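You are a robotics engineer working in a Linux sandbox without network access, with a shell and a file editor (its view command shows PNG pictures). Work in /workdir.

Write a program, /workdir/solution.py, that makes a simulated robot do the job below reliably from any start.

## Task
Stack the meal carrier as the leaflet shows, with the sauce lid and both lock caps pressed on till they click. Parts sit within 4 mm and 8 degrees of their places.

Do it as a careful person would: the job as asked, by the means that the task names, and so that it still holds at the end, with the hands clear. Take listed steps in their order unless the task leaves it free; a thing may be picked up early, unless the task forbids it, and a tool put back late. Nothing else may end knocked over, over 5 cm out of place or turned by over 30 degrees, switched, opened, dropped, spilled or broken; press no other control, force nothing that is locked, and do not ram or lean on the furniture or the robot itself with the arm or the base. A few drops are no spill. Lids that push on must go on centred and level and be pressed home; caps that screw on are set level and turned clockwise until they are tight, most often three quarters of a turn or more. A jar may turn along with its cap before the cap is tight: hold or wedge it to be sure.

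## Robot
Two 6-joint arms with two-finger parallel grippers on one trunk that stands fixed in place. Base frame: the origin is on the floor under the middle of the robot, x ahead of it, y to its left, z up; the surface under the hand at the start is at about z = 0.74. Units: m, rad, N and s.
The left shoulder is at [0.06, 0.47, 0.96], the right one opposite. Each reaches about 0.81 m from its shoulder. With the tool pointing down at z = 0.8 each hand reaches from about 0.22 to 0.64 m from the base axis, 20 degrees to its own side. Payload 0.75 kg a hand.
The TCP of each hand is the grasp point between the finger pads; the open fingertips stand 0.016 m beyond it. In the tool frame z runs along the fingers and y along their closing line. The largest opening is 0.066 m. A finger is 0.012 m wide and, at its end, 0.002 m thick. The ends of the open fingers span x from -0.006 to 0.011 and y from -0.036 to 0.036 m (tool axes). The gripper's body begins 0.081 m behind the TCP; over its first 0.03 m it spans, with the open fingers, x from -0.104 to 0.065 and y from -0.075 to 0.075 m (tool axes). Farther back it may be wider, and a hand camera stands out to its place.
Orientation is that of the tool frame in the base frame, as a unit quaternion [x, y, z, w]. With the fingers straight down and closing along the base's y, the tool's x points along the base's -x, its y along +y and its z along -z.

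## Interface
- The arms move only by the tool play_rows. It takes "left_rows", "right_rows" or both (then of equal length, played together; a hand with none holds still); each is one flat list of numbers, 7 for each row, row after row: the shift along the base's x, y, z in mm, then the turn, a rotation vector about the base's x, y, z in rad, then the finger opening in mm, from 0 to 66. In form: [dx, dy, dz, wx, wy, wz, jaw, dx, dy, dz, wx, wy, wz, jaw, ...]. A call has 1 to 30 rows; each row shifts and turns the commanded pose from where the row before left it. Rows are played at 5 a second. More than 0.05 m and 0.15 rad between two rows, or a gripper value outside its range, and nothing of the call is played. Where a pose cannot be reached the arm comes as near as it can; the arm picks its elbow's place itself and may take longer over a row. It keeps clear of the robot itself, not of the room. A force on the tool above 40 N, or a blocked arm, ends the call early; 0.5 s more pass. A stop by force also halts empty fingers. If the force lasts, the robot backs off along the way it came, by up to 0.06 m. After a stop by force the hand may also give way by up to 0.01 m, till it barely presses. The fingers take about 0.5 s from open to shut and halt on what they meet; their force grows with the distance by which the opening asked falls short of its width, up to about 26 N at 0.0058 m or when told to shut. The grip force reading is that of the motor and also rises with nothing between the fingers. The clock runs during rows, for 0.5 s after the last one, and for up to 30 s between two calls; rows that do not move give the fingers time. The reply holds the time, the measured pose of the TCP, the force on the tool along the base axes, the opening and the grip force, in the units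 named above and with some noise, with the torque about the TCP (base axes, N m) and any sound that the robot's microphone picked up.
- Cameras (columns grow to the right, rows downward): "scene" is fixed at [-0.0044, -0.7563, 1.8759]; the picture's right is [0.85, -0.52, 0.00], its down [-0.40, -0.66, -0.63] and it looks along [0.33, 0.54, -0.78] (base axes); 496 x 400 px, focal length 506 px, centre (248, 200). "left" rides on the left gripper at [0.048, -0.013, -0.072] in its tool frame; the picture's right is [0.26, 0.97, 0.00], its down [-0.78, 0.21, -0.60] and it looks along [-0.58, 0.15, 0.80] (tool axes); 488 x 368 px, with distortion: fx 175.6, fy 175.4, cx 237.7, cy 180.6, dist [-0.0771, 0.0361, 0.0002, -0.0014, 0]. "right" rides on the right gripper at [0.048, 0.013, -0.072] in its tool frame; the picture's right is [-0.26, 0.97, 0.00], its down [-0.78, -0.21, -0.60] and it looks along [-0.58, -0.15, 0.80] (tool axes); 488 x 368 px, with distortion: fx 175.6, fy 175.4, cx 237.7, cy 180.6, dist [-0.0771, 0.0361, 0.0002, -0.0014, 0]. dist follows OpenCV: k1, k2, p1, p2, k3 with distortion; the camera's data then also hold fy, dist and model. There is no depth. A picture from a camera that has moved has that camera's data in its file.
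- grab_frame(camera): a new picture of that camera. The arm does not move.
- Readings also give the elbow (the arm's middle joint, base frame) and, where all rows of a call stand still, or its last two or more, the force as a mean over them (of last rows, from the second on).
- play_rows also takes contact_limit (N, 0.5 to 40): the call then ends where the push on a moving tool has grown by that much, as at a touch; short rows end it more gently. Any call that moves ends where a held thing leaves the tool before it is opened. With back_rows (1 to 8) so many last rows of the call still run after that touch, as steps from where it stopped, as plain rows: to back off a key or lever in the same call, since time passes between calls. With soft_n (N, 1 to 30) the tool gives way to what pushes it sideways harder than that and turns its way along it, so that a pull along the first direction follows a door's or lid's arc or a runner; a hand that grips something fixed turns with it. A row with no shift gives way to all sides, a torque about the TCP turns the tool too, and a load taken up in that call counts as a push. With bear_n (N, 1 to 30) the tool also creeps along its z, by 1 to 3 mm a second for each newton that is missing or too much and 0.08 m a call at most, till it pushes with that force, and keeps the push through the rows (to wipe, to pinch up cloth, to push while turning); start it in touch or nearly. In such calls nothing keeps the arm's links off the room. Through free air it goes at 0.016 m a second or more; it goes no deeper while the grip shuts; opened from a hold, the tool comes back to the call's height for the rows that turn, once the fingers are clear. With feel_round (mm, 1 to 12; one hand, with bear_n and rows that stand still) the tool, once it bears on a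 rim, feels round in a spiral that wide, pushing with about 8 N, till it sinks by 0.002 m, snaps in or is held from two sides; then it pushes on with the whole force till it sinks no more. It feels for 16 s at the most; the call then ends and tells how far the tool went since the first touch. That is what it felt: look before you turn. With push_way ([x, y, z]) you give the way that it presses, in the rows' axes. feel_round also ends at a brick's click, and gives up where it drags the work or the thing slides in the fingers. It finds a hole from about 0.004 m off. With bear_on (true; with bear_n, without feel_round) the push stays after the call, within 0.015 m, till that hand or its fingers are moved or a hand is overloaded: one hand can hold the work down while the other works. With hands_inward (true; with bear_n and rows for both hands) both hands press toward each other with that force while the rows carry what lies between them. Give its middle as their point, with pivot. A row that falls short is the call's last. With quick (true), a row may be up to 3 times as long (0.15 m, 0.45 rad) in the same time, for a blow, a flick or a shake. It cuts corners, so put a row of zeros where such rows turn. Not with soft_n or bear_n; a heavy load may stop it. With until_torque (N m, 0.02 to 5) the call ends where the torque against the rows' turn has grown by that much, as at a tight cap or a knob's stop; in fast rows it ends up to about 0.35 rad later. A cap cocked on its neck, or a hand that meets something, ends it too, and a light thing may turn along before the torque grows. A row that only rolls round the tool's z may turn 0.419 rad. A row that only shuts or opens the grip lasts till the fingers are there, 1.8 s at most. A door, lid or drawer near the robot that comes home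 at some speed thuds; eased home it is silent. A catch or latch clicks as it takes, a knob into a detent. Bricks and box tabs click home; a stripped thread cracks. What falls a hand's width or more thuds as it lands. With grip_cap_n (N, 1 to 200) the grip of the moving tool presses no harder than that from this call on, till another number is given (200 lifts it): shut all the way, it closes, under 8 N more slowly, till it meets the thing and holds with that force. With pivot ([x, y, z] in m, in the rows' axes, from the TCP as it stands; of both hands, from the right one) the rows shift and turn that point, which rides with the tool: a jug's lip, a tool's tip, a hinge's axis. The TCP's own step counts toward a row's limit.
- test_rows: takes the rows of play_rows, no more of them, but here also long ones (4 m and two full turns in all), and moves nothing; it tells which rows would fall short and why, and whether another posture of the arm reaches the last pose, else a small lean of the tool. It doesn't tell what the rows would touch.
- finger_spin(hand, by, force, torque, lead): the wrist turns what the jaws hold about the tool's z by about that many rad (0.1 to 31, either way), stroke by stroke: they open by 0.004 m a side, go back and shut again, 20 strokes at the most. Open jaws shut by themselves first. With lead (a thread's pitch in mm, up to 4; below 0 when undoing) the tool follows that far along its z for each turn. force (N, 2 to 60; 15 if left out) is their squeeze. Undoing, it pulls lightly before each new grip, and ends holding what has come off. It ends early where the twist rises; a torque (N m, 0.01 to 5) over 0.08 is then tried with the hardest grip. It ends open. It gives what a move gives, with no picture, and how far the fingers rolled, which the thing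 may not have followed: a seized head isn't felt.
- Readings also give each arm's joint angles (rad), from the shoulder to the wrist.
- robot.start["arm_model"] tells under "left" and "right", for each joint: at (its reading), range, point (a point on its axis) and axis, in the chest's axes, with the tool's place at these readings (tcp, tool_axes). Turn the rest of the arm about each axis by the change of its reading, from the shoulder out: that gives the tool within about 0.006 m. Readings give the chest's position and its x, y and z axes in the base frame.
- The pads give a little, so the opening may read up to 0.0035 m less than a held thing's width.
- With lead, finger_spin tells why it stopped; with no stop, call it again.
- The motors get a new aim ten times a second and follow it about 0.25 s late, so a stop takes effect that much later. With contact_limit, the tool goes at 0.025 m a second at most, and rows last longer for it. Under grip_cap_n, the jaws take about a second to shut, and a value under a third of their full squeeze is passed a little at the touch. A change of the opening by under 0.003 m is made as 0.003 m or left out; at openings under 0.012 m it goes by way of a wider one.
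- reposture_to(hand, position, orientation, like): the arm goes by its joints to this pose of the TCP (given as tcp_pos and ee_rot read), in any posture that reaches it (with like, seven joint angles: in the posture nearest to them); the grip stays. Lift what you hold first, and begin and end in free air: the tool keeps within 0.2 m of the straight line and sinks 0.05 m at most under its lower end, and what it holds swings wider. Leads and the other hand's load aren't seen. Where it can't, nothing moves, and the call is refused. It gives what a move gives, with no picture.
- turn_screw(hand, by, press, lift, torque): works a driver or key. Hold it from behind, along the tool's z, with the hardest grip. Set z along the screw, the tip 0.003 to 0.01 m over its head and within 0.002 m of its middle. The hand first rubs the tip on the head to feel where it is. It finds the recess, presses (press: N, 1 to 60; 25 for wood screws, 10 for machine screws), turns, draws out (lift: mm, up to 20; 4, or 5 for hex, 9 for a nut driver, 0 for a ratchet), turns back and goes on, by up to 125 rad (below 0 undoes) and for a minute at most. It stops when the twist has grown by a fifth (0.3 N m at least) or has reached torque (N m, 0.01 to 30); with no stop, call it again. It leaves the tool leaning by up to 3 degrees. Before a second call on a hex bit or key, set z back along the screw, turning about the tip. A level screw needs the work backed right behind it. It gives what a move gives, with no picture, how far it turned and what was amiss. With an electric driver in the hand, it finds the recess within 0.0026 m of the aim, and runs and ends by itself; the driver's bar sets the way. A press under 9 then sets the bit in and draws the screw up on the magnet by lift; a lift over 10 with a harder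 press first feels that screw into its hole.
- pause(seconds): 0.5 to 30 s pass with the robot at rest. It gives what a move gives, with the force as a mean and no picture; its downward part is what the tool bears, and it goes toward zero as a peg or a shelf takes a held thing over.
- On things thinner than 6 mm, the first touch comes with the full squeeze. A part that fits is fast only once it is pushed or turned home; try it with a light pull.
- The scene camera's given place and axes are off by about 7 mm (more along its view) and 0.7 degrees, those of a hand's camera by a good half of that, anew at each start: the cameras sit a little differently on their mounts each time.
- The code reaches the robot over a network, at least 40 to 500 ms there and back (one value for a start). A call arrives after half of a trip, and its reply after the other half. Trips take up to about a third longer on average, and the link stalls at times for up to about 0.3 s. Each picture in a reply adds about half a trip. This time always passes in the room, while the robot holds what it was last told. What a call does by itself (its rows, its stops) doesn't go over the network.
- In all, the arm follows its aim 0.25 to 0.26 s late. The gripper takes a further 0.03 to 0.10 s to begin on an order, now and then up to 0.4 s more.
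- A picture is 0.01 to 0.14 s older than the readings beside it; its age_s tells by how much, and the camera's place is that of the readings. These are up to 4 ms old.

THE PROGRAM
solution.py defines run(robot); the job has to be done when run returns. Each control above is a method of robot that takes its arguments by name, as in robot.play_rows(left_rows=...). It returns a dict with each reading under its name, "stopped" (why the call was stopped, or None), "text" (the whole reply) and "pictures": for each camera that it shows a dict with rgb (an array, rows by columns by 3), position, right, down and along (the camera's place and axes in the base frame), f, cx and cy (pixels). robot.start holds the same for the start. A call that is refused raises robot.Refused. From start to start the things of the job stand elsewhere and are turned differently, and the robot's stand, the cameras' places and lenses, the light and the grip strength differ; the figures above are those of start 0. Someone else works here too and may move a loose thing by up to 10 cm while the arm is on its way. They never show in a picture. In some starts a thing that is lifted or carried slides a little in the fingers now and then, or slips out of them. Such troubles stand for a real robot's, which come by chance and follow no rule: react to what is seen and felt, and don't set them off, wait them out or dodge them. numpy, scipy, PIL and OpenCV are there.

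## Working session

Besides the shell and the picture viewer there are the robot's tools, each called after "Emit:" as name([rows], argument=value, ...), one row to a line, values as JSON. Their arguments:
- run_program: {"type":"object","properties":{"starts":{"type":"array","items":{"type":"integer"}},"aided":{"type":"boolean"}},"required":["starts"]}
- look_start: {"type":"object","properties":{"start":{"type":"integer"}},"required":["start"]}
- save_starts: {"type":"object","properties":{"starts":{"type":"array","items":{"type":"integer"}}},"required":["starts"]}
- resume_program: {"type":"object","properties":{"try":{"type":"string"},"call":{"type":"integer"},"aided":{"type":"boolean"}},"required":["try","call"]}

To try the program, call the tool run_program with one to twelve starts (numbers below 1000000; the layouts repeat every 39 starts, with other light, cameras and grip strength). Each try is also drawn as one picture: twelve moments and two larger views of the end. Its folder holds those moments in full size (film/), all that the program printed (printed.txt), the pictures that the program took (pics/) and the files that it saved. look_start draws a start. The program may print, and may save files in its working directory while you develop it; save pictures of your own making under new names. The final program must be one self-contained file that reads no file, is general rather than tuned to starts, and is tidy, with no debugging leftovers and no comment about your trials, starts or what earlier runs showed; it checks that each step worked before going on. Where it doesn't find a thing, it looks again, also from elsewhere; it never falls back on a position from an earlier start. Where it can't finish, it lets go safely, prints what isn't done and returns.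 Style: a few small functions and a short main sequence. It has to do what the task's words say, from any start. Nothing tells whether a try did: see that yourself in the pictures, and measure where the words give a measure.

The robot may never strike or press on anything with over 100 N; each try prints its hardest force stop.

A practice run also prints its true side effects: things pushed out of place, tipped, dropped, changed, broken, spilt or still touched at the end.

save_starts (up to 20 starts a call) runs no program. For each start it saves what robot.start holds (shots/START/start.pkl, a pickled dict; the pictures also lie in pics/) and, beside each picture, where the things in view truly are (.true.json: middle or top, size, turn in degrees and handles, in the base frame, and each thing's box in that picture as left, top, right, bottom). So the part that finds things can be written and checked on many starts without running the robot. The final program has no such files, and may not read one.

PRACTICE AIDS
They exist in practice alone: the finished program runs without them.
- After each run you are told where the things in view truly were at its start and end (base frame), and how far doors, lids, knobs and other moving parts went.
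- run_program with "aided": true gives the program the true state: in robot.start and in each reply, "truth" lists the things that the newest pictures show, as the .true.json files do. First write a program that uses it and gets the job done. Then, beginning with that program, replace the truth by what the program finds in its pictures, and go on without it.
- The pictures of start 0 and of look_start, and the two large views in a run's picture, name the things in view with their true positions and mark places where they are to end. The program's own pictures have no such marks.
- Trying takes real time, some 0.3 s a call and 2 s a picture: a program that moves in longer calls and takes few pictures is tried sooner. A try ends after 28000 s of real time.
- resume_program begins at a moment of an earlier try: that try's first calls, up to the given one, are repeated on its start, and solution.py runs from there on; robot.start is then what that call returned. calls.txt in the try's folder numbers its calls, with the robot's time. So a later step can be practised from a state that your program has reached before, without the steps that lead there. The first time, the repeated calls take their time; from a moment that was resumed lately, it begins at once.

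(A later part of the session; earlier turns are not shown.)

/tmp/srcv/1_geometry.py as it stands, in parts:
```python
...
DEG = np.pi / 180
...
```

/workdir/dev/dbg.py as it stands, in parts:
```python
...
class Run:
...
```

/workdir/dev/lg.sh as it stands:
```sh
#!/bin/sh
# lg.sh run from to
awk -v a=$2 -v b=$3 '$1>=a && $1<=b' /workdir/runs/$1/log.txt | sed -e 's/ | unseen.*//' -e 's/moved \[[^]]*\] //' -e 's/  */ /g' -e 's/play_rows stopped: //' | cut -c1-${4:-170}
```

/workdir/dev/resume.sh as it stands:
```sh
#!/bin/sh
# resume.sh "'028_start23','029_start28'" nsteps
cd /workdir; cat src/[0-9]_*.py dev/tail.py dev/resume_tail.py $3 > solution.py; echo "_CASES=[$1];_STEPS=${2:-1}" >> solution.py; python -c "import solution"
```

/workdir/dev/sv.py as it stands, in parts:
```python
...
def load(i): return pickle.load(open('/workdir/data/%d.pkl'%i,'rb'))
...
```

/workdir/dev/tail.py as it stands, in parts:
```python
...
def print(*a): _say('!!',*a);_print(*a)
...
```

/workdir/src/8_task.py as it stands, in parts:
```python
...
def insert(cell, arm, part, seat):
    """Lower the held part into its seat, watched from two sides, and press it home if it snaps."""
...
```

Emit:
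resume_program(try="028_start23", call=463, aided=true)

```text
start 23: the program ran to its end; ended at 1077 s after 72 calls; force stops 2, the hardest at 46 N; side effects: none; picture: runs/030_start23/film.png
truly, at the start (base frame, m): carrier frame middle [0.584, 0.091, 0.839], turned -3.0 degrees; blue carrier pot middle [0.368, 0.314, 0.767], turned -180.0 degrees; yellow carrier pot middle [0.554, 0.302, 0.767], turned -103.0 degrees; red carrier pot middle [0.461, 0.49, 0.767], turned 165.0 degrees; carrier lid middle [0.35, -0.075, 0.748], turned -82.0 degrees; carrier lid middle [0.563, -0.085, 0.748], turned 0.0 degrees; carrier lid middle [0.33, -0.233, 0.748], turned -87.0 degrees; pot divider middle [0.585, -0.26, 0.766], turned -90.0 degrees; sauce tub middle [0.363, -0.377, 0.754], turned 29.0 degrees; carrier handle middle [0.383, 0.102, 0.762], turned -116.0 degrees; sauce lid middle [0.697, -0.223, 0.745], turned 9.0 degrees; lock cap middle [0.464, -0.052, 0.75], turned 72.0 degrees; lock cap middle [0.666, -0.313, 0.75], turned -53.0 degrees; drying board middle [0.535, -0.26, 0.751], turned -90.0 degrees
truly, at the end (base frame, m): carrier frame middle [0.313, -0.001, 0.839], turned 18.0 degrees; blue carrier pot middle [0.314, -0.001, 0.772], turned -162.0 degrees; yellow carrier pot middle [0.313, -0.002, 0.829], turned -162.0 degrees; red carrier pot middle [0.313, -0.001, 0.886], turned -162.0 degrees; carrier lid middle [0.314, -0.001, 0.794], turned -110.0 degrees; carrier lid middle [0.314, 0.0, 0.908], turned 78.0 degrees; carrier lid middle [0.313, -0.001, 0.851], turned -156.0 degrees; carrier handle middle [0.313, -0.001, 0.938], turned 18.0 degrees; lock cap middle [0.464, -0.052, 0.75], turned 72.0 degrees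; lock cap middle [0.666, -0.313, 0.75], turned -53.0 degrees; white pizza box lid flap middle [0.45, -0.575, 0.741], turned to 0.0 degrees (shut 90.0, open 0.0); white pizza box left lid wing middle [0.354, -0.672, 0.741], turned to 0.0 degrees (shut 90.0, open 0.0); white pizza box lid middle [0.45, -0.675, 0.741], turned to 0.0 degrees (shut 90.0, open 0.0); drying board middle [0.534, -0.26, 0.751], turned -90.0 degrees
truly, parts that move: white pizza box lid flap turns from 90 (shut) to 0 (open) degrees: 0 at the start, 0 to 0 on the way, 0 at the end; white pizza box left lid wing turns from 90 (shut) to 0 (open) degrees: 0 at the start, 0 to 0 on the way, 0 at the end; white pizza box lid turns from 90 (shut) to 0 (open) degrees: 0 at the start, 0 to 0 on the way, 0 at the end
handle: resumed
```

```bash
cd /workdir; r=$(ls runs | tail -1); echo $r; dev/lg.sh $r 0 900 150
```

```text
030_start23
 0 0.0 resumed 028_start23 463 462
 0 0.0 !! handle: resumed
 2 922.6 find handle
 7 935.6 search handle 0.52 [382 184 752] t96 0.20 [397 7 752] t96
 7 935.6 STACK handle
 7 935.6 find handle
 11 953.1 search handle 0.55 [382 184 752] t96
 11 953.1 aside handle
 11 953.1 pick handle left tilt 15
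 13 962.7 look l q0.61 w78 handle err[4.7 -1.8 -1.1] y1.5 t95/96 true[386 206] foot736
 15 966.1 look l q0.66 w59 handle err[4.9 -1.8 -0.8] y1.2 t95/96 true[386 206] foot736
 17 969.2 look l q0.75 w48 handle err[4.7 -1.8 -0.9] y1.1 t95/96 true[386 206] foot736
 22 976.1 * stopped in row 2 (left hand): the force on the tool passed its limit at 46 N (the readings are from after the stop); the commanded pose is
 25 979.9 home [0.2 -1.7 -2.8] [-0.2 -0.5 -0.8]
 26 980.9 * stopped in row 1 (left hand): the force on the tool passed its limit at 40 N (the readings are from after the stop); the commanded pose is
 26 980.9 width 17.2
 28 983.0 look l q0.81 w35 handle err[2.8 -1.8 -1.0] y0.8 t95/96 true[387 209] foot774
 30 989.7 look l q0.68 w36 handle err[0.7 -1.2 1.8] y0.4 t27/27 true[379 218] foot774
 32 995.1 press 1 [-1.7 -0.1 -1.2] [0.2 0.7 -0.0]
 32 995.1 release
 35 999.7 look l q0.24 w110 handle err[-8.3 -11.2 3.0] y0.0 t27/0 true[390 227] foot740
 35 999.7 find handle
 39 1008.3 search handle 0.60 [391 226 740] t0
 39 1008.3 pick handle left tilt 15
 41 1017.6 look l q0.51 w159 handle err[0.7 -0.6 0.0] y-0.5 t0/0 true[390 227] foot740
 43 1021.1 look l q0.49 w167 handle err[0.5 -0.6 0.1] y-0.4 t0/0 true[390 227] foot740
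 45 1024.1 look l q0.54 w162 handle err[-0.1 -0.4 0.1] y-0.4 t0/0 true[390 227] foot740
 46 1026.2 home [-0.2 0.1 0.7] [-0.1 -0.3 -0.0]
 47 1028.0 width 16.8
 49 1030.1 look l q0.59 w97 handle err[-1.2 0.0 -0.6] y-0.4 t1/0 true[391 227] foot779
 51 1035.4 look r unseen handle err[-0.5 0.3 0.1] y-0.4 t1/0 true[391 226] foot780
 54 1042.6 look l q0.62 w87 handle err[1.4 -1.7 -1.9] y-0.4 t2/3 true[310 -1] foot960
 55 1042.6 look r q0.51 w162 handle err[0.4 -1.9 -0.1] y-0.1 t3/3 true[310 -1] foot960
 58 1047.6 look l q0.64 w83 handle err[1.4 -1.1 0.4] y-0.8 t1/0 true[313 0] foot942
 59 1047.6 look r q0.48 w152 handle err[1.0 -1.2 0.3] y-0.6 t0/0 true[313 0] foot942
 61 1052.0 home [-0.5 0.2 -0.6] [0.5 0.4 0.0]
 63 1057.2 press 2 [0.1 0.1 0.5] [-0.2 -0.3 -0.2]
 64 1057.2 look l q0.67 w79 handle err[1.1 -1.1 -0.2] y-0.1 t2/0 true[313 -1] foot916
 65 1057.2 look r q0.44 w123 handle err[0.3 -1.4 0.1] y0.2 t1/0 true[313 -1] foot916
 66 1061.4 press 0 [0.5 -0.1 -0.1] [-0.2 -0.1 -0.2]
 66 1061.4 release
 69 1065.1 look l q0.61 w152 handle err[-0.0 -1.4 -0.0] y0.3 t0/0 true[313 -1] foot916
 70 1065.1 look r q0.50 w133 handle err[-0.1 -1.3 0.1] y0.3 t0/0 true[313 -1] foot916
 72 1076.7 end cpu 28
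```

```bash
cd /workdir; python - <<'EOF'
import sys;sys.path.insert(0,'/workdir/dev')
from dbg import *
R=Run('030_start23')
for n in range(14,29):
    _,_,name,k,e=R.calls[n]
    if name=='play_rows':
        r=np.array(k['left_rows']).reshape(-1,7);print(n,len(r),r[:,:3].sum(0).round(1),(r[:,3:6].sum(0)/DEG).round(1),r[-1,6],(np.array(e['left_tcp_pos'])*1000).round(1),e['left_contact_force'],e['left_torque'],e['stopped'] and 'STOP')
print(R.calls[22][4]['text'][:700])
EOF
```

```text
14 4 [  0.9 -11.8 -35.5] [-0.   0.4 -0.1] 28.0 [400.4 227.6 786.6] [-1.4, 2.3, 1.0] [0.05, 0.07, -0.03] None
16 3 [ -7.7  -4.7 -31.2] [0.2 0.5 0.1] 28.0 [396.3 221.2 759.9] [-3.3, 4.1, 11.1] [0.28, 0.09, 0.01] None
18 2 [ 0.2 -1.2 -2.6] [-0.  -0.3 -0.1] 28.0 [396.4 221.3 759.8] [-5.3, 5.4, 16.8] [0.33, 0.06, 0.08] None
19 2 [ 0.3 -1.1 -1.8] [-0.1 -0.3 -0.1] 28.0 [396.5 221.3 759.8] [-8.5, 8.9, 21.8] [0.44, 0.05, 0.04] None
20 2 [ 0.3 -1.1 -1.7] [-0.1 -0.3 -0.2] 28.0 [396.7 221.2 759.6] [-11.4, 10.2, 28.7] [0.59, 0.16, 0.11] None
21 2 [ 0.3 -1.1 -1.5] [-0.1 -0.4 -0.4] 28.0 [396.7 221.1 759.6] [-14.1, 13.9, 32.8] [0.62, 0.14, 0.11] None
22 2 [ 0.2 -1.  -1.6] [-0.1 -0.3 -0.4] 28.0 [396.5 221.3 759.9] [-2.0, 1.3, 6.9] [0.19, -0.07, 0.04] STOP
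23 2 [-2.1 -1.5 -8.8] [ 0.3 -0.1 -0.9] 28.0 [396.5 221.3 759.8] [-7.9, 6.6, 17.3] [0.27, 0.1, 0.11] None
24 2 [ 0.3 -1.1 -1.7] [-0.1 -0.4 -0.5] 28.0 [396.6 221.2 759.7] [-10.2, 9.9, 25.5] [0.55, 0.11, 0.16] None
25 2 [ 0.2 -1.  -1.7] [-0.1 -0.3 -0.5] 28.0 [396.7 221.1 759.7] [-14.0, 11.9, 28.4] [0.6, 0.11, 0.2] None
26 3 [0. 0. 0.] [0. 0. 0.] 0.0 [398.9 221.4 758.9] [-0.4, -0.2, 0.2] [-0.01, -0.15, 0.0] STOP
27 6 [ 2.8 -1.6 47.5] [-0.5 -0.9 -0. ] 0.0 [397.4 222.5 796.9] [-0.1, 0.1, -3.4] [-0.03, -0.09, 0.03] None
clock: 976.1
left_tcp_pos: [0.3965, 0.2213, 0.7599]
left_ee_rot: [0.149, 0.98, -0.128, -0.03]
left_contact_force: [-2.0, 1.3, 6.9]
left_torque: [0.19, -0.07, 0.04]
left_grip_width: 0.0281
left_grasp_force: 0.0
left_joint angles: [0.511, 0.572, 0.0, 1.857, 0.405, 0.719, -0.098]
left_elbow: [0.245, 0.3662, 1.1802]
right_tcp_pos: [0.2972, -0.4367, 1.0522]
right_ee_rot: [-0.066, 0.998, 0.008, 0.01]
right_contact_force: [0.3, 0.7, -0.3]
right_torque: [-0.03, 0.01, -0.01]
right_grip_width: 0.0655
right_grasp_force: 0.1
right_joint angles: [0.127, -0.408, 0.0, 2.004, 0.016, 1.527, -0.007]
right_elbow: [-0.004, -0.478, 1.2592]
left joints allow a turn about the tool's z of: [2.967, -3.142]
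chest pos
```

```bash
cd /workdir; python - <<'EOF'
import pickle,glob,numpy as np
F=[];allmax=[]
for d in sorted(glob.glob('/workdir/runs/02[89]_*')):
    L=pickle.load(open(d+'/log.pkl','rb'));m=0
    for e in L:
        if e[0]=='call' and e[2]=='play_rows':
            side='left' if 'left_rows' in e[3] else 'right';f=np.array(e[4][side+'_contact_force']);rows=len(e[3][side+'_rows'])//7
            if rows==2 and 'contact_limit' not in e[3]: F.append(np.r_[f,np.linalg.norm(f)])
            m=max(m,np.linalg.norm(f))
    allmax.append(round(m))
F=np.array(F);print(len(F));print(np.percentile(F,[0,1,50,99,99.9,100],axis=0).round(1));print(allmax)
EOF
```

```text
1617
[[-7.  -7.1 -7.3  0.3]
 [-4.9 -5.7 -5.4  0.5]
 [ 0.2 -0.1 -0.8  3.2]
 [ 4.8  6.   2.3  7.7]
 [ 6.   7.1  9.1 10.7]
 [ 7.2  8.1 12.  12.9]]
[16, 14, 15, 16, 15, 19, 17, 15, 15, 12, 13, 13, 16, 15, 16, 14, 16, 17]
```

```bash
cd /workdir; cat > /tmp/e.py <<'EOF'
import sys
sys.path.insert(0,'/workdir/dev'); from ed import sub
sub(4,'''        self.width = reply[self.side + "_grip_width"]
''','''        self.width, self.bearing = reply[self.side + "_grip_width"], reply[self.side + "_contact_force"][2]
''')
sub(4,'''        """Nudge the tool to the pose T, sparing the two joints that stick the most."""''','''        """Nudge the tool to the pose T, sparing the two joints that stick the most, unless it comes to bear."""''')
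sub(4,'''tolerance / 0.003]) < tolerance * slack:''','''tolerance / 0.003]) < tolerance * slack or self.bearing > 14:''')
sub(8,'''np.array([0, 80, -80])''','''np.array([0, 83, -83])''')
sub(8,'''17, 28, depth=5))''','''17, 26))''')
sub(7,'''[(27, 0), (-27, 0),''','''[(29, 0), (-29, 0),''')
EOF
python /tmp/e.py; dev/resume.sh "'028_start23','029_start28','028_start22'" 1
```

```text
(no output)
```

Emit:
resume_program(try="029_start28", call=465, aided=true)

```text
start 28: the program ran to its end; ended at 989 s after 93 calls; force stops 0; side effects: none; picture: runs/031_start28/film.png
truly, at the start (base frame, m): carrier frame middle [0.564, 0.003, 0.839], turned 2.0 degrees; blue carrier pot middle [0.333, 0.185, 0.767], turned -89.0 degrees; yellow carrier pot middle [0.547, 0.18, 0.767], turned -152.0 degrees; red carrier pot middle [0.462, 0.355, 0.767], turned -180.0 degrees; carrier lid middle [0.345, -0.233, 0.748], turned -105.0 degrees; carrier lid middle [0.526, -0.147, 0.748], turned 179.0 degrees; carrier lid middle [0.357, -0.39, 0.748], turned -82.0 degrees; pot divider middle [0.573, -0.357, 0.766], turned -92.0 degrees; sauce tub middle [0.772, -0.339, 0.754], turned 114.0 degrees; carrier handle middle [0.393, -0.018, 0.762], turned -106.0 degrees; sauce lid middle [0.653, -0.487, 0.745], turned 65.0 degrees; lock cap middle [0.492, -0.479, 0.75], turned -141.0 degrees; lock cap middle [0.631, -0.174, 0.75], turned 1.0 degrees; drying board middle [0.523, -0.355, 0.751], turned -92.0 degrees
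truly, at the end (base frame, m): carrier frame middle [0.327, 0.002, 0.839], turned 4.0 degrees; blue carrier pot middle [0.328, 0.002, 0.772], turned 4.0 degrees; yellow carrier pot middle [0.327, 0.001, 0.829], turned -176.0 degrees; red carrier pot middle [0.327, 0.001, 0.886], turned 4.0 degrees; carrier lid middle [0.326, 0.0, 0.908], turned 121.0 degrees; carrier lid middle [0.326, 0.001, 0.851], turned -74.0 degrees; carrier lid middle [0.328, 0.002, 0.794], turned -167.0 degrees; carrier handle middle [0.327, 0.001, 0.938], turned 4.0 degrees; lock cap middle [0.492, -0.479, 0.75], turned -141.0 degrees; lock cap middle [0.631, -0.174, 0.75], turned 1.0 degrees; drying board middle [0.523, -0.355, 0.751], turned -92.0 degrees; white pizza box lid flap middle [0.45, -0.675, 0.741], turned to 0.0 degrees (shut 90.0, open 0.0)
truly, parts that move: white pizza box lid flap turns from 90 (shut) to 0 (open) degrees: 0 at the start, 0 to 0 on the way, 0 at the end; white pizza box lid turns from 90 (shut) to 0 (open) degrees: 0 at the start, 0 to 0 on the way, 0 at the end; white pizza box left lid wing turns from 90 (shut) to 0 (open) degrees: 0 at the start, 0 to 0 on the way, 0 at the end; white pizza box right lid wing turns from 90 (shut) to 0 (open) degrees: 0 at the start, 0 to 0 on the way, 0 at the end
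handle: resumed
```

```bash
cd /workdir; r=$(ls runs | tail -1); echo $r; dev/lg.sh $r 0 900 150
```

```text
031_start28
 0 0.0 resumed 029_start28 465 464
 0 0.0 !! handle: resumed
 2 783.8 find handle
 7 796.6 search handle 0.29 [577 277 752] t96
 11 811.5 search handle 0.35 [576 275 752] t96
 11 811.5 STACK handle
 11 811.5 find handle
 15 824.1 search handle 0.27 [577 276 752] t96
 33 876.3 search handle 0.26 [581 272 752] t96 0.13 [547 480 740] t0
 37 892.4 search handle 0.37 [576 276 752] t96
 37 892.4 aside handle
 37 892.4 pick handle left tilt 12
 39 902.0 look l q0.45 w74 handle err[-3.6 4.7 -5.5] y1.0 t95/96 true[572 290] foot736
 41 904.6 look l q0.41 w52 handle err[-3.4 4.8 -5.6] y1.1 t95/96 true[572 290] foot736
 43 906.9 look l q0.57 w43 handle err[-4.2 4.5 -6.0] y1.2 t95/96 true[572 290] foot736
 44 908.1 home [-1.4 0.7 -5.2] [0.2 0.4 -0.3]
 45 909.5 width 17.1
 47 911.2 look l q0.54 w34 handle err[-6.4 4.0 -4.8] y1.1 t96/96 true[575 288] foot768
 49 915.5 look l q0.80 w34 handle err[-5.4 2.3 -0.1] y0.5 t29/29 true[495 302] foot780
 51 920.1 press 1 [-1.0 0.9 -0.6] [0.3 0.0 0.2]
 51 920.1 release
 54 923.2 look l q0.15 w69 handle err[7.2 11.9 3.0] y4.0 t29/0 true[486 296] foot740
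 54 923.2 find handle
 58 932.6 search handle 0.47 [479 301 740] t0
 58 932.6 pick handle left tilt 15
 60 941.2 look l q0.46 w158 handle err[-8.0 4.5 0.1] y0.4 t0/0 true[486 296] foot740
 62 944.0 look l q0.46 w165 handle err[-8.1 4.4 0.1] y0.4 t0/0 true[486 296] foot740
 64 946.3 look l q0.46 w166 handle err[-8.5 4.6 0.1] y0.4 t0/0 true[486 296] foot740
 67 949.5 home [-1.0 0.5 -0.2] [-0.1 0.3 0.1]
 68 950.9 width 16.8
 70 952.6 look l q0.44 w114 handle err[-8.2 5.5 0.0] y0.0 t1/0 true[485 297] foot778
 72 956.9 look r unseen handle err[-8.2 5.9 0.0] y0.0 t1/0 true[486 296] foot779
 75 962.6 look l q0.53 w115 handle err[-2.5 2.5 2.0] y-0.4 t2/1 true[322 1] foot957
 76 962.6 look r q0.57 w153 handle err[-3.7 2.4 1.9] y-0.0 t1/1 true[322 1] foot957
 79 966.0 look l q0.54 w111 handle err[-3.2 2.3 1.9] y-0.1 t1/1 true[327 3] foot943
 80 966.0 look r q0.57 w150 handle err[-4.0 2.1 1.7] y0.1 t0/1 true[327 3] foot943
 82 968.9 home [0.5 -0.4 -0.0] [0.4 0.5 -0.2]
 84 973.3 press 2 [0.5 0.0 -0.6] [0.3 -0.3 0.0]
 85 973.3 look l q0.58 w99 handle err[-3.0 1.8 1.3] y0.0 t2/0 true[327 2] foot916
 86 973.3 look r q0.48 w105 handle err[-3.3 1.6 1.4] y0.4 t1/0 true[326 2] foot916
 87 976.2 press 0 [-0.6 0.3 -0.6] [0.1 -0.0 -0.1]
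 87 976.2 release
 90 979.3 look l q0.47 w148 handle err[-4.0 2.6 0.8] y0.3 t0/0 true[327 1] foot916
 91 979.3 look r q0.56 w117 handle err[-4.0 2.6 0.8] y0.3 t0/0 true[327 1] foot916
 93 989.0 end cpu 47
```

```bash
cd /workdir; a=$(grep "STACK sauce lid" runs/029_start26/log.txt | head -1 | awk '{print $1}'); dev/lg.sh 029_start26 $a $((a+75)) 175 | grep -v home
```

```text
 279 491.5 look l q0.49 w79 sauce tub err[1.3 0.3 0.2] y0.0 t0/0 true[316 0] foot805 | q0.47 yellow pot err[2.1 -0.7 0.7] y-0.7 t0/0 true[315 0] foot802
 279 491.5 STACK sauce lid
 279 491.5 pick sauce lid right tilt 0
 282 504.0 look r q0.67 w63 sauce lid err[-2.1 -2.8 -0.3] y0.0 t0/0 true[294 -514] foot740
 284 507.4 look r q0.69 w64 sauce lid err[-2.1 -2.5 -0.3] y0.0 t0/0 true[294 -514] foot740
 286 509.8 look r q0.73 w66 sauce lid err[-2.1 -2.2 -0.3] y0.0 t0/0 true[294 -514] foot740
 288 512.7 width 45.4
 290 514.5 look r q0.74 w51 sauce lid err[-1.2 -2.0 0.3] y0.0 t1/1 true[294 -513] foot781
 292 519.1 look l unseen sauce lid err[-1.0 -2.2 0.0] y0.0 t1/1 true[295 -513] foot781 | q0.43 sauce tub err[1.3 0.2 0.2] y0.0 t0/0 true[316 0] foot805
 295 525.2 look r q0.77 w52 sauce lid err[3.0 0.2 0.5] y0.0 t2/2 true[301 -1] foot944 | q0.75 sauce tub err[1.8 0.4 0.2] y0.0 t0/0 true[316 0] foot805
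 296 525.2 look l unseen sauce lid err[3.2 0.1 0.5] y0.0 t2/2 true[301 -1] foot944 | q0.43 sauce tub err[2.0 0.2 0.2] y0.0 t0/0 true[316 0] foot805
 299 532.7 look r q0.67 w52 sauce lid err[2.3 -0.8 -1.0] y0.0 t0/1 true[317 -1] foot836 | q0.79 sauce tub err[2.0 0.2 0.3] y0.0 t0/0 true[316 0] foot805
 300 532.7 look l q0.53 w51 sauce lid err[2.3 -0.9 -0.7] y0.0 t1/1 true[317 -1] foot836 | q0.44 sauce tub err[2.0 0.2 0.2] y0.0 t0/0 true[316 0] foot805
 305 540.0 press 2 [-0.9 -1.5 -4.5] [-0.5 0.5 -0.0]
 306 540.0 look r q0.60 w50 sauce lid err[1.0 -0.7 -0.8] y0.0 t5/3 true[317 2] foot831 | q0.74 sauce tub err[2.1 0.1 -0.8] y0.0 t0/3 true[316 0] foot805
 307 540.0 look l q0.54 w53 sauce lid err[3.3 -0.2 -0.2] y0.0 t2/3 true[316 2] foot830
 309 542.9 look r q0.74 w53 sauce lid err[2.9 -0.3 -1.1] y0.0 t2/3 true[315 0] foot836 | q0.69 sauce tub err[3.1 0.1 0.2] y0.0 t0/0 true[315 0] foot805
 310 542.9 look l q0.62 w52 sauce lid err[2.8 -0.3 -0.7] y0.0 t3/3 true[315 0] foot836 | q0.31 sauce tub err[3.1 0.2 0.2] y0.0 t0/0 true[315 0] foot805
 315 551.0 press 2 [-0.4 -1.9 -4.2] [-0.3 0.0 -0.2]
 316 551.0 look r q0.70 w52 sauce lid err[2.9 0.1 -1.0] y0.0 t1/2 true[316 2] foot831 | q0.62 sauce tub err[3.0 0.2 0.2] y0.0 t0/0 true[315 0] foot805
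 317 551.0 look l q0.55 w53 sauce lid err[3.0 0.1 -0.7] y0.0 t2/2 true[316 2] foot831
 319 554.1 look r q0.75 w51 sauce lid err[3.3 -0.3 -1.1] y0.0 t1/2 true[315 3] foot838 | q0.53 sauce tub err[3.4 0.1 0.2] y0.0 t0/0 true[315 0] foot805
 320 554.1 look l q0.59 w53 sauce lid err[3.0 -0.4 -0.7] y0.0 t2/2 true[315 3] foot838 | q0.26 sauce tub err[3.3 0.1 0.2] y0.0 t0/0 true[315 0] foot805
 326 563.2 press 2 [-1.1 -1.6 -4.5] [-0.5 0.2 -0.1]
 327 563.2 look r q0.75 w51 sauce lid err[2.8 0.3 -0.9] y0.0 t1/2 true[317 2] foot831 | q0.48 sauce tub err[3.3 0.2 0.2] y0.0 t0/1 true[315 0] foot805
 328 563.2 look l q0.54 w53 sauce lid err[2.5 0.1 -0.3] y0.0 t2/2 true[317 2] foot831
 330 566.1 look r q0.74 w50 sauce lid err[3.2 0.2 -0.8] y0.0 t0/1 true[314 2] foot839 | q0.50 sauce tub err[3.2 0.3 0.2] y0.0 t0/0 true[315 0] foot805
 331 566.1 look l q0.64 w54 sauce lid err[2.9 0.3 -0.5] y0.0 t0/1 true[314 2] foot839 | q0.28 sauce tub err[3.1 0.4 0.2] y0.0 t0/0 true[315 0] foot805
 334 572.2 press 2 [-1.1 -1.4 -3.6] [-0.4 0.2 -0.1]
 335 572.2 look r q0.76 w50 sauce lid err[2.4 -0.1 -1.4] y0.0 t3/3 true[317 3] foot830 | q0.40 sauce tub err[2.8 0.3 0.2] y0.0 t0/0 true[315 0] foot805
 336 572.2 look l q0.55 w53 sauce lid err[2.4 -0.1 -1.1] y0.0 t3/4 true[317 3] foot830
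 338 575.2 look r q0.73 w47 sauce lid err[3.2 0.6 -0.8] y0.0 t2/3 true[314 -1] foot835 | q0.40 sauce tub err[2.8 1.3 0.2] y0.0 t0/0 true[315 -1] foot805
 339 575.2 look l q0.57 w56 sauce lid err[2.9 0.4 -0.3] y0.0 t2/3 true[314 -1] foot835 | q0.30 sauce tub err[2.8 1.2 0.2] y0.0 t0/0 true[315 -1] foot805
 342 581.0 press 2 [1.1 0.9 -0.1] [0.2 -0.0 0.1]
 343 581.0 look r q0.70 w47 sauce lid err[2.8 0.1 -0.7] y0.0 t0/1 true[315 -1] foot828 | q0.36 sauce tub err[2.7 1.2 0.2] y0.0 t0/0 true[315 -1] foot805
 344 581.0 look l q0.45 w55 sauce lid err[2.8 -0.2 -0.4] y0.0 t0/1 true[315 -1] foot828
 345 584.2 * None heard: snap 
 345 584.2 press 7 [0.2 0.9 1.0] [-0.1 -0.4 0.6]
 346 586.2 press 0 [0.6 0.4 0.2] [0.1 0.1 0.1]
 346 586.2 release
 349 589.5 look r q0.75 w69 sauce lid err[4.5 -0.1 0.2] y0.0 t0/0 true[313 -1] foot827 | q0.51 sauce tub err[4.7 0.7 0.2] y0.0 t0/0 true[313 -1] foot805
 350 589.5 look l q0.42 w65 sauce lid err[3.9 0.3 0.3] y0.0 t0/0 true[313 -1] foot827
 350 589.5 STACK lid
 350 589.5 pick lid right tilt 0
 353 599.2 look r q0.59 w174 lid err[0.8 -3.6 -0.2] y0.0 t0/0 true[583 -264] foot740
```

```bash
cd /workdir; a=$(grep "STACK blue pot" runs/029_start33/log.txt | head -1 | awk '{print $1}'); b=$(grep "STACK divider" runs/029_start33/log.txt | head -1 | awk '{print $1}'); dev/lg.sh 029_start33 $((b-55)) $b 175; dev/lg.sh 029_start38 168 186 175
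```

```text
 128 263.6 look l q0.50 w159 blue pot err[4.6 3.6 0.6] y0.4 t0/0 true[316 410] foot740
 130 266.2 look l q0.49 w114 blue pot err[4.6 3.6 0.6] y0.4 t0/0 true[316 410] foot740
 131 267.8 home [-1.0 0.2 -0.4] [-0.1 0.1 -0.1]
 132 269.3 width 2.6
 134 271.2 look l q0.44 w144 blue pot err[4.8 3.0 1.6] y-0.1 t0/1 true[319 408] foot778
 136 275.8 look r unseen blue pot err[4.0 2.6 2.5] y-0.1 t0/1 true[321 408] foot779
 139 282.6 look l q0.47 w154 blue pot err[6.1 0.9 1.9] y-0.2 t2/1 true[308 2] foot940
 140 282.6 look r q0.60 w69 blue pot err[5.5 1.3 1.3] y-0.4 t1/1 true[308 2] foot940
 143 287.5 look l q0.48 w153 blue pot err[4.9 1.8 1.3] y-0.1 t1/1 true[312 -3] foot906
 144 287.5 look r q0.59 w270 blue pot err[4.9 1.1 0.5] y-0.1 t1/1 true[312 -2] foot905
 144 287.5 home [-0.1 -0.3 0.9] [-0.0 -0.4 -0.5]
 146 292.5 press 2 [-0.9 -1.6 3.6] [-0.3 0.5 0.4]
 147 292.5 look l q0.51 w149 blue pot err[5.6 1.9 1.7] y-0.0 t0/1 true[312 -2] foot876
 148 292.5 look r q0.57 w257 blue pot err[5.8 1.8 1.0] y0.1 t0/1 true[312 -2] foot876
 150 296.1 look l q0.51 w154 blue pot err[5.3 2.0 0.5] y-0.0 t0/1 true[312 -5] foot905
 151 296.1 look r q0.58 w270 blue pot err[5.9 1.9 0.3] y0.1 t0/1 true[312 -5] foot906
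 154 300.4 home [-0.4 -0.3 -1.1] [-0.5 -0.1 -0.3]
 156 305.1 press 2 [-0.4 -1.5 3.1] [-0.3 0.4 0.3]
 157 305.1 look l q0.53 w148 blue pot err[6.4 1.4 1.5] y-0.2 t1/1 true[311 -1] foot876
 158 305.1 look r q0.54 w258 blue pot err[6.1 1.6 0.6] y-0.2 t1/1 true[311 -1] foot876
 160 308.8 look l q0.49 w155 blue pot err[5.9 1.6 0.6] y0.1 t0/1 true[313 -2] foot907
 161 308.8 look r q0.59 w269 blue pot err[5.8 1.4 1.0] y0.1 t0/1 true[313 -2] foot907
 164 313.1 home [-0.0 -0.6 0.3] [-0.3 -0.2 0.1]
 166 317.2 press 2 [1.1 -1.9 2.9] [-0.8 0.5 0.6]
 167 317.2 look l q0.53 w148 blue pot err[5.8 1.2 1.9] y-0.5 t1/1 true[311 -1] foot876
 168 317.2 look r q0.55 w259 blue pot err[5.7 1.4 1.1] y-0.5 t1/1 true[311 -1] foot876
 170 321.0 look l q0.49 w155 blue pot err[6.6 2.2 1.1] y0.2 t1/0 true[308 -3] foot904
 171 321.0 look r q0.56 w267 blue pot err[6.7 2.0 1.2] y0.3 t0/0 true[308 -3] foot904
 172 323.0 home [-0.2 0.4 -0.0] [0.6 -0.2 0.2]
 174 327.7 press 2 [-0.8 -0.6 1.2] [-0.2 0.5 0.0]
 175 327.7 look l q0.52 w150 blue pot err[6.5 1.7 1.5] y0.1 t1/1 true[310 -2] foot878
 176 327.7 look r q0.53 w258 blue pot err[6.6 1.9 0.9] y0.2 t0/1 true[310 -2] foot878
 178 336.9 press 2 [-0.1 0.7 -0.7] [-0.0 0.3 0.2]
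 179 339.0 press 0 [0.6 0.9 -1.2] [0.1 -0.2 0.1]
 179 339.0 release
 182 342.4 look l q0.49 w176 blue pot err[4.9 2.7 0.6] y0.3 t0/0 true[311 -4] foot745
 183 342.4 look r q0.54 w204 blue pot err[5.2 1.9 0.6] y0.2 t0/0 true[311 -4] foot745
 183 342.4 STACK divider
 183 342.4 pick divider right tilt 15
 168 336.2 look r q0.67 w116 lid err[1.4 -2.0 0.5] y0.0 t0/1 true[307 -7] foot942
 169 336.2 look l unseen lid err[1.5 -2.1 0.4] y0.0 t1/1 true[307 -7] foot942 | q0.52 blue pot err[0.8 -0.6 0.5] y-0.2 t0/0 true[311 -8] foot745
 172 345.6 look r q0.67 w116 lid err[1.3 -1.6 0.6] y0.0 t0/0 true[311 -9] foot802 | q0.57 blue pot err[0.9 -0.5 0.5] y-0.2 t0/0 true[311 -8] foot745
 173 345.6 look l q0.50 w149 lid err[1.1 -1.2 0.8] y0.0 t1/0 true[311 -9] foot802 | q0.55 blue pot err[0.8 -0.8 0.5] y-0.4 t0/0 true[311 -8] foot745
 180 355.4 home [0.3 0.0 -1.6] [0.2 -0.1 0.0]
 182 359.9 press 2 [-1.6 -1.0 -3.9] [-0.4 -0.1 -0.1]
 183 359.9 look r q0.66 w116 lid err[1.5 -1.6 0.3] y0.0 t4/4 true[312 -6] foot785 | q0.46 blue pot err[1.0 -0.4 0.5] y-0.3 t0/0 true[311 -8] foot745
 184 359.9 look l q0.51 w147 lid err[1.5 -1.4 0.1] y0.0 t4/4 true[312 -6] foot785 | q0.57 blue pot err[1.1 -0.5 0.5] y-0.3 t0/0 true[311 -8] foot745
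 186 363.3 look r q0.67 w118 lid err[1.5 -1.2 0.5] y0.0 t0/1 true[309 -5] foot807 | q0.18 blue pot err[-1.9 0.4 0.5] y-2.2 t0/0 true[314 -9] foot745
```

```bash
cd /workdir && ls && cat build.sh && wc -l src/* && cat src/8_task.py
```

```text
build.sh
data
dev
old
pics
runs
shots
solution.py
src
start0
tab.py
tab2.py
tab3.py
v
view.py
#!/bin/sh
cd /workdir
if [ "$1" = final ]; then cat src/[0-9]_*.py > solution.py; else cat src/[0-9]_*.py dev/tail.py > solution.py; fi
python -c "import solution"
  157 src/1_geometry.py
  158 src/2_shapes.py
  301 src/3_vision.py
  190 src/4_arm.py
  258 src/5_world.py
  167 src/6_planner.py
  263 src/7_job.py
  277 src/8_task.py
 1771 total


# ---------------------------------------------------------------- the frame

ROD, ROD_TOP = 0.071, 0.938


def off_workplace(T):
    """How far frame poses lie from the workplace, as a share of what is allowed."""
    return size(T[..., :2, 3] - WORKPLACE) / 0.03


def drags(frame):
    """Courses on which the frame trails behind a rod to the workplace, or half way, and which rod leads (0 or 1)."""
    courses, rods = [], []
    for rod in (0, 1):
        start = frame.pose() @ about(2, rod * np.pi)
        grip = (start @ shift(x=ROD))[:3, 3]
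        ways = np.array(corners(spread(0.22, 0.44, 0.011), spread(-0.12, 0.12, 0.011), [grip[2]])) - grip
        ways = ways[:, None] * np.linspace(0, 1, 13)[:, None]
        heading = np.arctan2(ways[:, -1:, 1], ways[:, -1:, 0])
        skew = 2 * np.arctan(np.tan((yaw_of(start) - heading) / 2) * np.exp(-size(ways) / 0.16))
        T = shift(*np.moveaxis(grip + ways, -1, 0)) @ about(2, heading + skew) @ shift(x=-ROD) @ about(2, rod * np.pi)
        T = T[(off_workplace(T[:, -1]) < 0.55) & (abs(skew[:, 0]) < 125 * DEG)]
        courses += [T[:, ::2], T[:, :7]]
        rods += [rod] * 2 * len(T)
    return np.concatenate(courses), np.array(rods)


def blockers(world, frame, course):
    """The parts in the way of the frame on a course, and the ground that it needs."""
    foot = frame.shape.skin[frame.shape.skin[:, 2] < 0.001][::5]
    ground = carry(course, foot).reshape(-1, 3)
    tree = cKDTree(ground[:, :2])
    return [part for part in world.others(frame)
            if part.hold and tree.query(part.skin()[::5, :2], distance_upper_bound=0.02)[0].min() < 0.02], ground


def plan_drag(cell, frame):
    """The best plan to drag the frame and its course; (None, None) if its rods cannot be reached."""
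    courses, rods = drags(frame)
    left = off_workplace(courses[:, -1])
    prices = 3 * (np.array([len(blockers(cell.world, frame, course)[0]) for course in courses]) + left + (left > 0.55))
    fitting = rods[:, None] == (frame.hold.grips[:, 0, 3] < 0)
    plan = choose(cell.arms, cell.world, frame, courses, np.where(fitting, prices[:, None], np.inf))
    return plan, courses[plan.course] if plan else None


def drag(cell, frame, plan, course):
    cell.pick(frame, plan)
    for T in course:
        plan.arm.line(shift(z=0.016) @ T @ plan.grip, 0.012, touching=True, rest=0)
    plan.arm.line(course[-1] @ plan.grip, 0.008, touching=True)
    cell.release(plan.arm, course[-1], frame.doubt(0.1, 10, 10, 0.2))
    cell.find(frame)


def bring_frame(cell, frame):
    """Drag the frame to the workplace if it is not there and can be reached, first clearing its way."""
    leeway = 2 if any(part.parent is frame for part in cell.world.parts) else 1
    for _ in range(12):
        plan, course = plan_drag(cell, frame) if off_workplace(frame.pose()) > leeway else (None, None)
        if not plan:
            return
        parts, ground = blockers(cell.world, frame, course)
        if parts:
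            attempt(cell, Cell.put_aside, parts[0], np.vstack([ground, WORK_AREA]))
        else:
            drag(cell, frame, plan, course)


# ---------------------------------------------------------------- stacking

Seat = namedtuple("Seat", "base local entry snaps")
SEATED = (0.2, 0.6, 0.8, 0.3)     # the play of a part in its seat: tilt, turn, sideways, height


def seat(base, height, entry, x=0, yaw=0, snaps=False):
    """A part's place on another, and from how far above it is lowered in; in mm and degrees."""
    return Seat(base, shift(x * MM, 0, height * MM) @ about(2, yaw * DEG), entry * MM, snaps)


def hover(seat):
    """How far above its seat a part is clear of the rods."""
    return max(seat.entry + 0.015, ROD_TOP + 0.007 - (seat.base.pose() @ seat.local)[2, 3])


def astray(part, T, rise):
    """Whether the part is away from the pose T, or any point of it is off by more than `rise` in height."""
    error = inv(T) @ part.pose()
    yaw = np.sin(yaw_of(error)) * bool(part.shape.turns)
    heights = (carry(error, part.shape.skin) - part.shape.skin)[:, 2]
    return size(error[:2, 3]) > 0.004 or abs(error[2, 3]) > 0.0035 or abs(heights).max() > rise or abs(yaw) > 0.1


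def inspect(cell, part, base, arms, touched=False):
    """Look at a held part and at the stack; both may have shifted, the more so if they have touched."""
    pads = inv(part.local) @ part.hold.pads
    part.loosen(SLIDE * (1.2 if touched else 0.5), pads)
    part.loosen(np.eye(6)[0] * part.hold.roll * touched, shift(*pads[:3, 3]))
    pile = [other for other in cell.world.others() if other.root() is base.root()]
    for other in pile:
        other.quality = 0
        if base.rides_on(other):
            other.loosen(other.doubt(0, 0.3, 0.3, 0) * (2 if touched else 1) * (0.5 if other.parent else 1))
    seen = max(cell.look(arm, part, base) or 0 for arm in arms)
    if 0 < max(other.quality for other in pile) < 0.25:
        raise Trouble("the frame is not where it was", base.root())
    return seen


def post_watcher(cell, arm, part, tool, seat):
    """Bring the other hand's camera to where it sees the part go in, out of the working arm's way."""
    watcher, hand = cell.other(arm), loaded_hand(arm)
    postures = arm.joints(np.array([tool(height) for height in spread(hover(seat), 0, 0.04)] + [tool(0) @ BACK]))
    postures = np.vstack([postures, np.linspace(arm.q, postures[0], 6)])
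    swept = arm_skin(arm, postures[np.isfinite(postures).all(1)], hand).reshape(-1, 3)
    points = carry(tool(seat.entry - 0.01) @ part.local, part.shape.edges[::4, :3])
    screens = [(hand_shape(round(arm.width / MM)), tool(seat.entry))]
    screens += [(other.shape, other.pose()) for other in cell.world.others(part) if other.pose()[2, 3] > 0.743]
    watcher.jaw = 66
    q = vantage(watcher, cell.room(watcher, swept), points, screens, [0.17, 0.2, 0.23, 0.27],
                [(tool(seat.entry) @ arm.camera.local)[:3, 3]])
    with contextlib.suppress(Trouble):
        cell.move(watcher, q)
    return watcher


def line_up(cell, arm, part, tool, seat):
    """Make sure that the stack is still there, hold the part over its seat, and post the other hand to watch."""
    inspect(cell, part, seat.base, [post_watcher(cell, arm, part, tool, seat)])
    cell.move(arm, arm.joints(tool(hover(seat))))
    watcher = post_watcher(cell, arm, part, tool, seat)
    if inspect(cell, part, seat.base, [arm, watcher]) < SEEN:
        raise Trouble("it is not held as it should be")
    arm.line(tool(hover(seat)))
    return watcher


def insert(cell, arm, part, seat):
    """Lower the held part into its seat, watched from two sides, and press it home if it snaps."""
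    def goal(height):
        return shift(z=height) @ seat.base.pose() @ seat.local

    def tool(height):
        return goal(height) @ dither @ inv(part.local)

    dither = np.eye(4)
    watcher = line_up(cell, arm, part, tool, seat)
    depth = seat.entry - 0.026 if seat.entry > 0.04 else 0
    for miss in range(5):
        dither = twist(DICE.uniform(-1, 1, 6) * part.doubt(0, 1.5, 1.2, 0) * (miss > 1))
        arm.line(tool(seat.entry), contact_limit=22)
        inspect(cell, part, seat.base, [arm, watcher])
        arm.home_in(tool(seat.entry), 0.0006)
        arm.heard = ""
        arm.line(tool(depth + 0.002), 0.005, touching=True, contact_limit=22)
        arm.press(tool(depth), 2)
        inspect(cell, part, seat.base, [arm, watcher], touched=True)
        if "snap" not in arm.heard and astray(part, goal(depth), 0.011):
            continue
        dither = np.eye(4)
        if depth:
            arm.line(tool(0.003), 0.01, touching=True, contact_limit=22)
            arm.press(tool(0), 2)
        for force in (7, 10, 13, 16):
            if seat.snaps and "snap" not in arm.heard:
                arm.press(tool(0), force)
        part.snapped = "snap" in arm.heard
        if part.snapped or not seat.snaps:
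            arm.press(tool(0), 0)
            cell.release(arm, goal(0), part.doubt(*SEATED), seat.base)
            return watcher
    raise Trouble("it does not go in")


def sits(part, seat):
    return part.snapped if seat.snaps else not astray(part, seat.base.pose() @ seat.local, 0.005)


def assume_seated(part, seat):
    part.reset(seat.base.pose() @ seat.local, part.doubt(*SEATED), seat.base)


def level(part):
    """Whether a part stands straight enough to go to its seat in one grip; a wall is straightened by the pads."""
    return tilt_of(part.pose()) < (25 if part.hold.width < 0.005 else 5) * DEG


def stack(cell, part, seat):
    """Take a part to its seat, by way of a handier place if need be, and check that it sits there."""
    if sits(part, seat):
        return assume_seated(part, seat)
    attempt(cell, bring_frame, seat.base.root())
    turns = about(2, np.arange(0, 360, 180 if part.shape.turns else 15) * DEG)
    seats = seat.base.pose() @ seat.local @ turns
    courses = shift(z=np.array([hover(seat), seat.entry, 0])) @ seats[:, None]
    for moves_left in range(3, -1, -1):
        if not level(part):
            cell.find(part)
        plan = level(part) and choose(cell.arms, cell.world, part, courses)
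        if plan:
            break
        if not moves_left:
            raise Trouble("no grip suits its place")
        cell.put_aside(part)
    cell.pick(part, plan)
    cell.lift(plan.arm)
    seat = seat._replace(local=seat.local @ turns[plan.course])
    watcher = insert(cell, plan.arm, part, seat)
    seen = max(cell.look(arm, part) or 0 for arm in (plan.arm, watcher))
    if not sits(part, seat) or seen < 0.25 and not seat.snaps:
        assume_seated(part, seat)
        raise Trouble("it does not seem to sit right")


def attempt(cell, action, part, *arguments):
    """Try an action on a part a few times; after each mishap free the hands and find the part again."""
    lost = None
    for _ in range(5):
        try:
            if lost:
                cell.free_hands()
                cell.find(lost)
            return action(cell, part, *arguments)
        except Trouble as trouble:
            print(f"{part.name}: {trouble}")
            lost = trouble.lost or part
    raise Trouble(f"gave up on the {part.name}")


def all_round(height):
    return shift(z=height * MM) @ about(2, np.arange(0, 180, 15) * DEG)


def list_parts(world):
    """Enter the parts, those that are easiest to find first. Gives the leaflet's steps."""
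    leaning = (0, *(sign * tilt for tilt in (15, 25, 33, 39, 43, 47) for sign in (-1, 1)))
    world.add("leaflet", leaflet_shape(), 0)
    pots = []
    for colour in ("blue", "yellow", "red"):
        bearings = np.array([20, 32] if colour == "blue" else [5, 18, 32])
        walls = about(2, np.r_[bearings, -bearings, 180 + bearings, 180 - bearings] * DEG) @ shift(0, 0.0563, 0.0395)
        pots.append(world.add(colour + " pot", pot_shape(colour), 60, hold(walls, (-25, -12, 0, 12, 25), 3, 26)))
    blue, yellow, red = pots
    lids = [world.add("lid", lid_shape(), 60, hold(all_round(11), leaning, 18, 44)) for _ in pots]
    rods = np.concatenate([shift(x) @ all_round(125) for x in (ROD, -ROD)])
    frame = world.add("frame", frame_shape(), 62, hold(rods, (45, 60), 4, 44, depth=34))
    board = world.add("board", board_shape(), 0)
    divider = world.add("divider", divider_shape(), 5, hold(shift(np.array([-0.015, 0, 0.015]), 0, 0.0255), leaning[:7],
                                                             3, 26, leans=(0, -7, 7, -14, 14, -21, 21)))
    divider.reset(shift(0, 0.05, 0.009), divider.doubt(0.5, 0.5, 1, 0.2), board)
    bar = shift(z=0.0352) @ about(0, np.array([0, 83, -83]) * DEG)
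    handle = world.add("handle", handle_shape(), 15, hold(bar[:1], leaning, 17, 44, depth=9, roll=5),
                       hold(bar[1:], leaning, 17, 26))
    tub = world.add("sauce tub", puck_shape(20, 28, "yellow").circle(18, 28), 22, hold(all_round(19), leaning, 39, 62))
    sauce_lid = world.add("sauce lid", puck_shape(23.4, 9.4, "green"), 25, hold(all_round(7.5), leaning, 46, 66))
    caps = [world.add("lock cap", cap_shape(), 15, hold(all_round(13.5), leaning + (-55, 55, -65, 65, -78, 78, -90, 90, -110, 110, -145, 145), 19, 38)) for _ in range(2)]
    return [
        (blue, seat(frame, 5, 163)), (divider, seat(blue, 3, 57, yaw=90)), (lids[0], seat(blue, 41, 20)),
        (yellow, seat(frame, 62, 106)), (tub, seat(yellow, 3, 13)), (sauce_lid, seat(tub, 22.4, 10, snaps=True)),
        (lids[1], seat(yellow, 41, 20)), (red, seat(frame, 119, 49)), (lids[2], seat(red, 41, 20)),
        (handle, seat(frame, 176, 29)),
        (caps[0], seat(frame, 185, 18, x=71, snaps=True)), (caps[1], seat(frame, 185, 18, x=-71, snaps=True))]


def run(robot):
    cell = Cell(robot)
    steps = list_parts(cell.world)
    try:
        cell.survey()
        while steps:
            attempt(cell, stack, *steps[0])
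            steps.pop(0)
    except Trouble as trouble:
        print(f"Stopped: {trouble}. Not stacked: {', '.join(part.name for part, _ in steps)}.")
    cell.retire()
```

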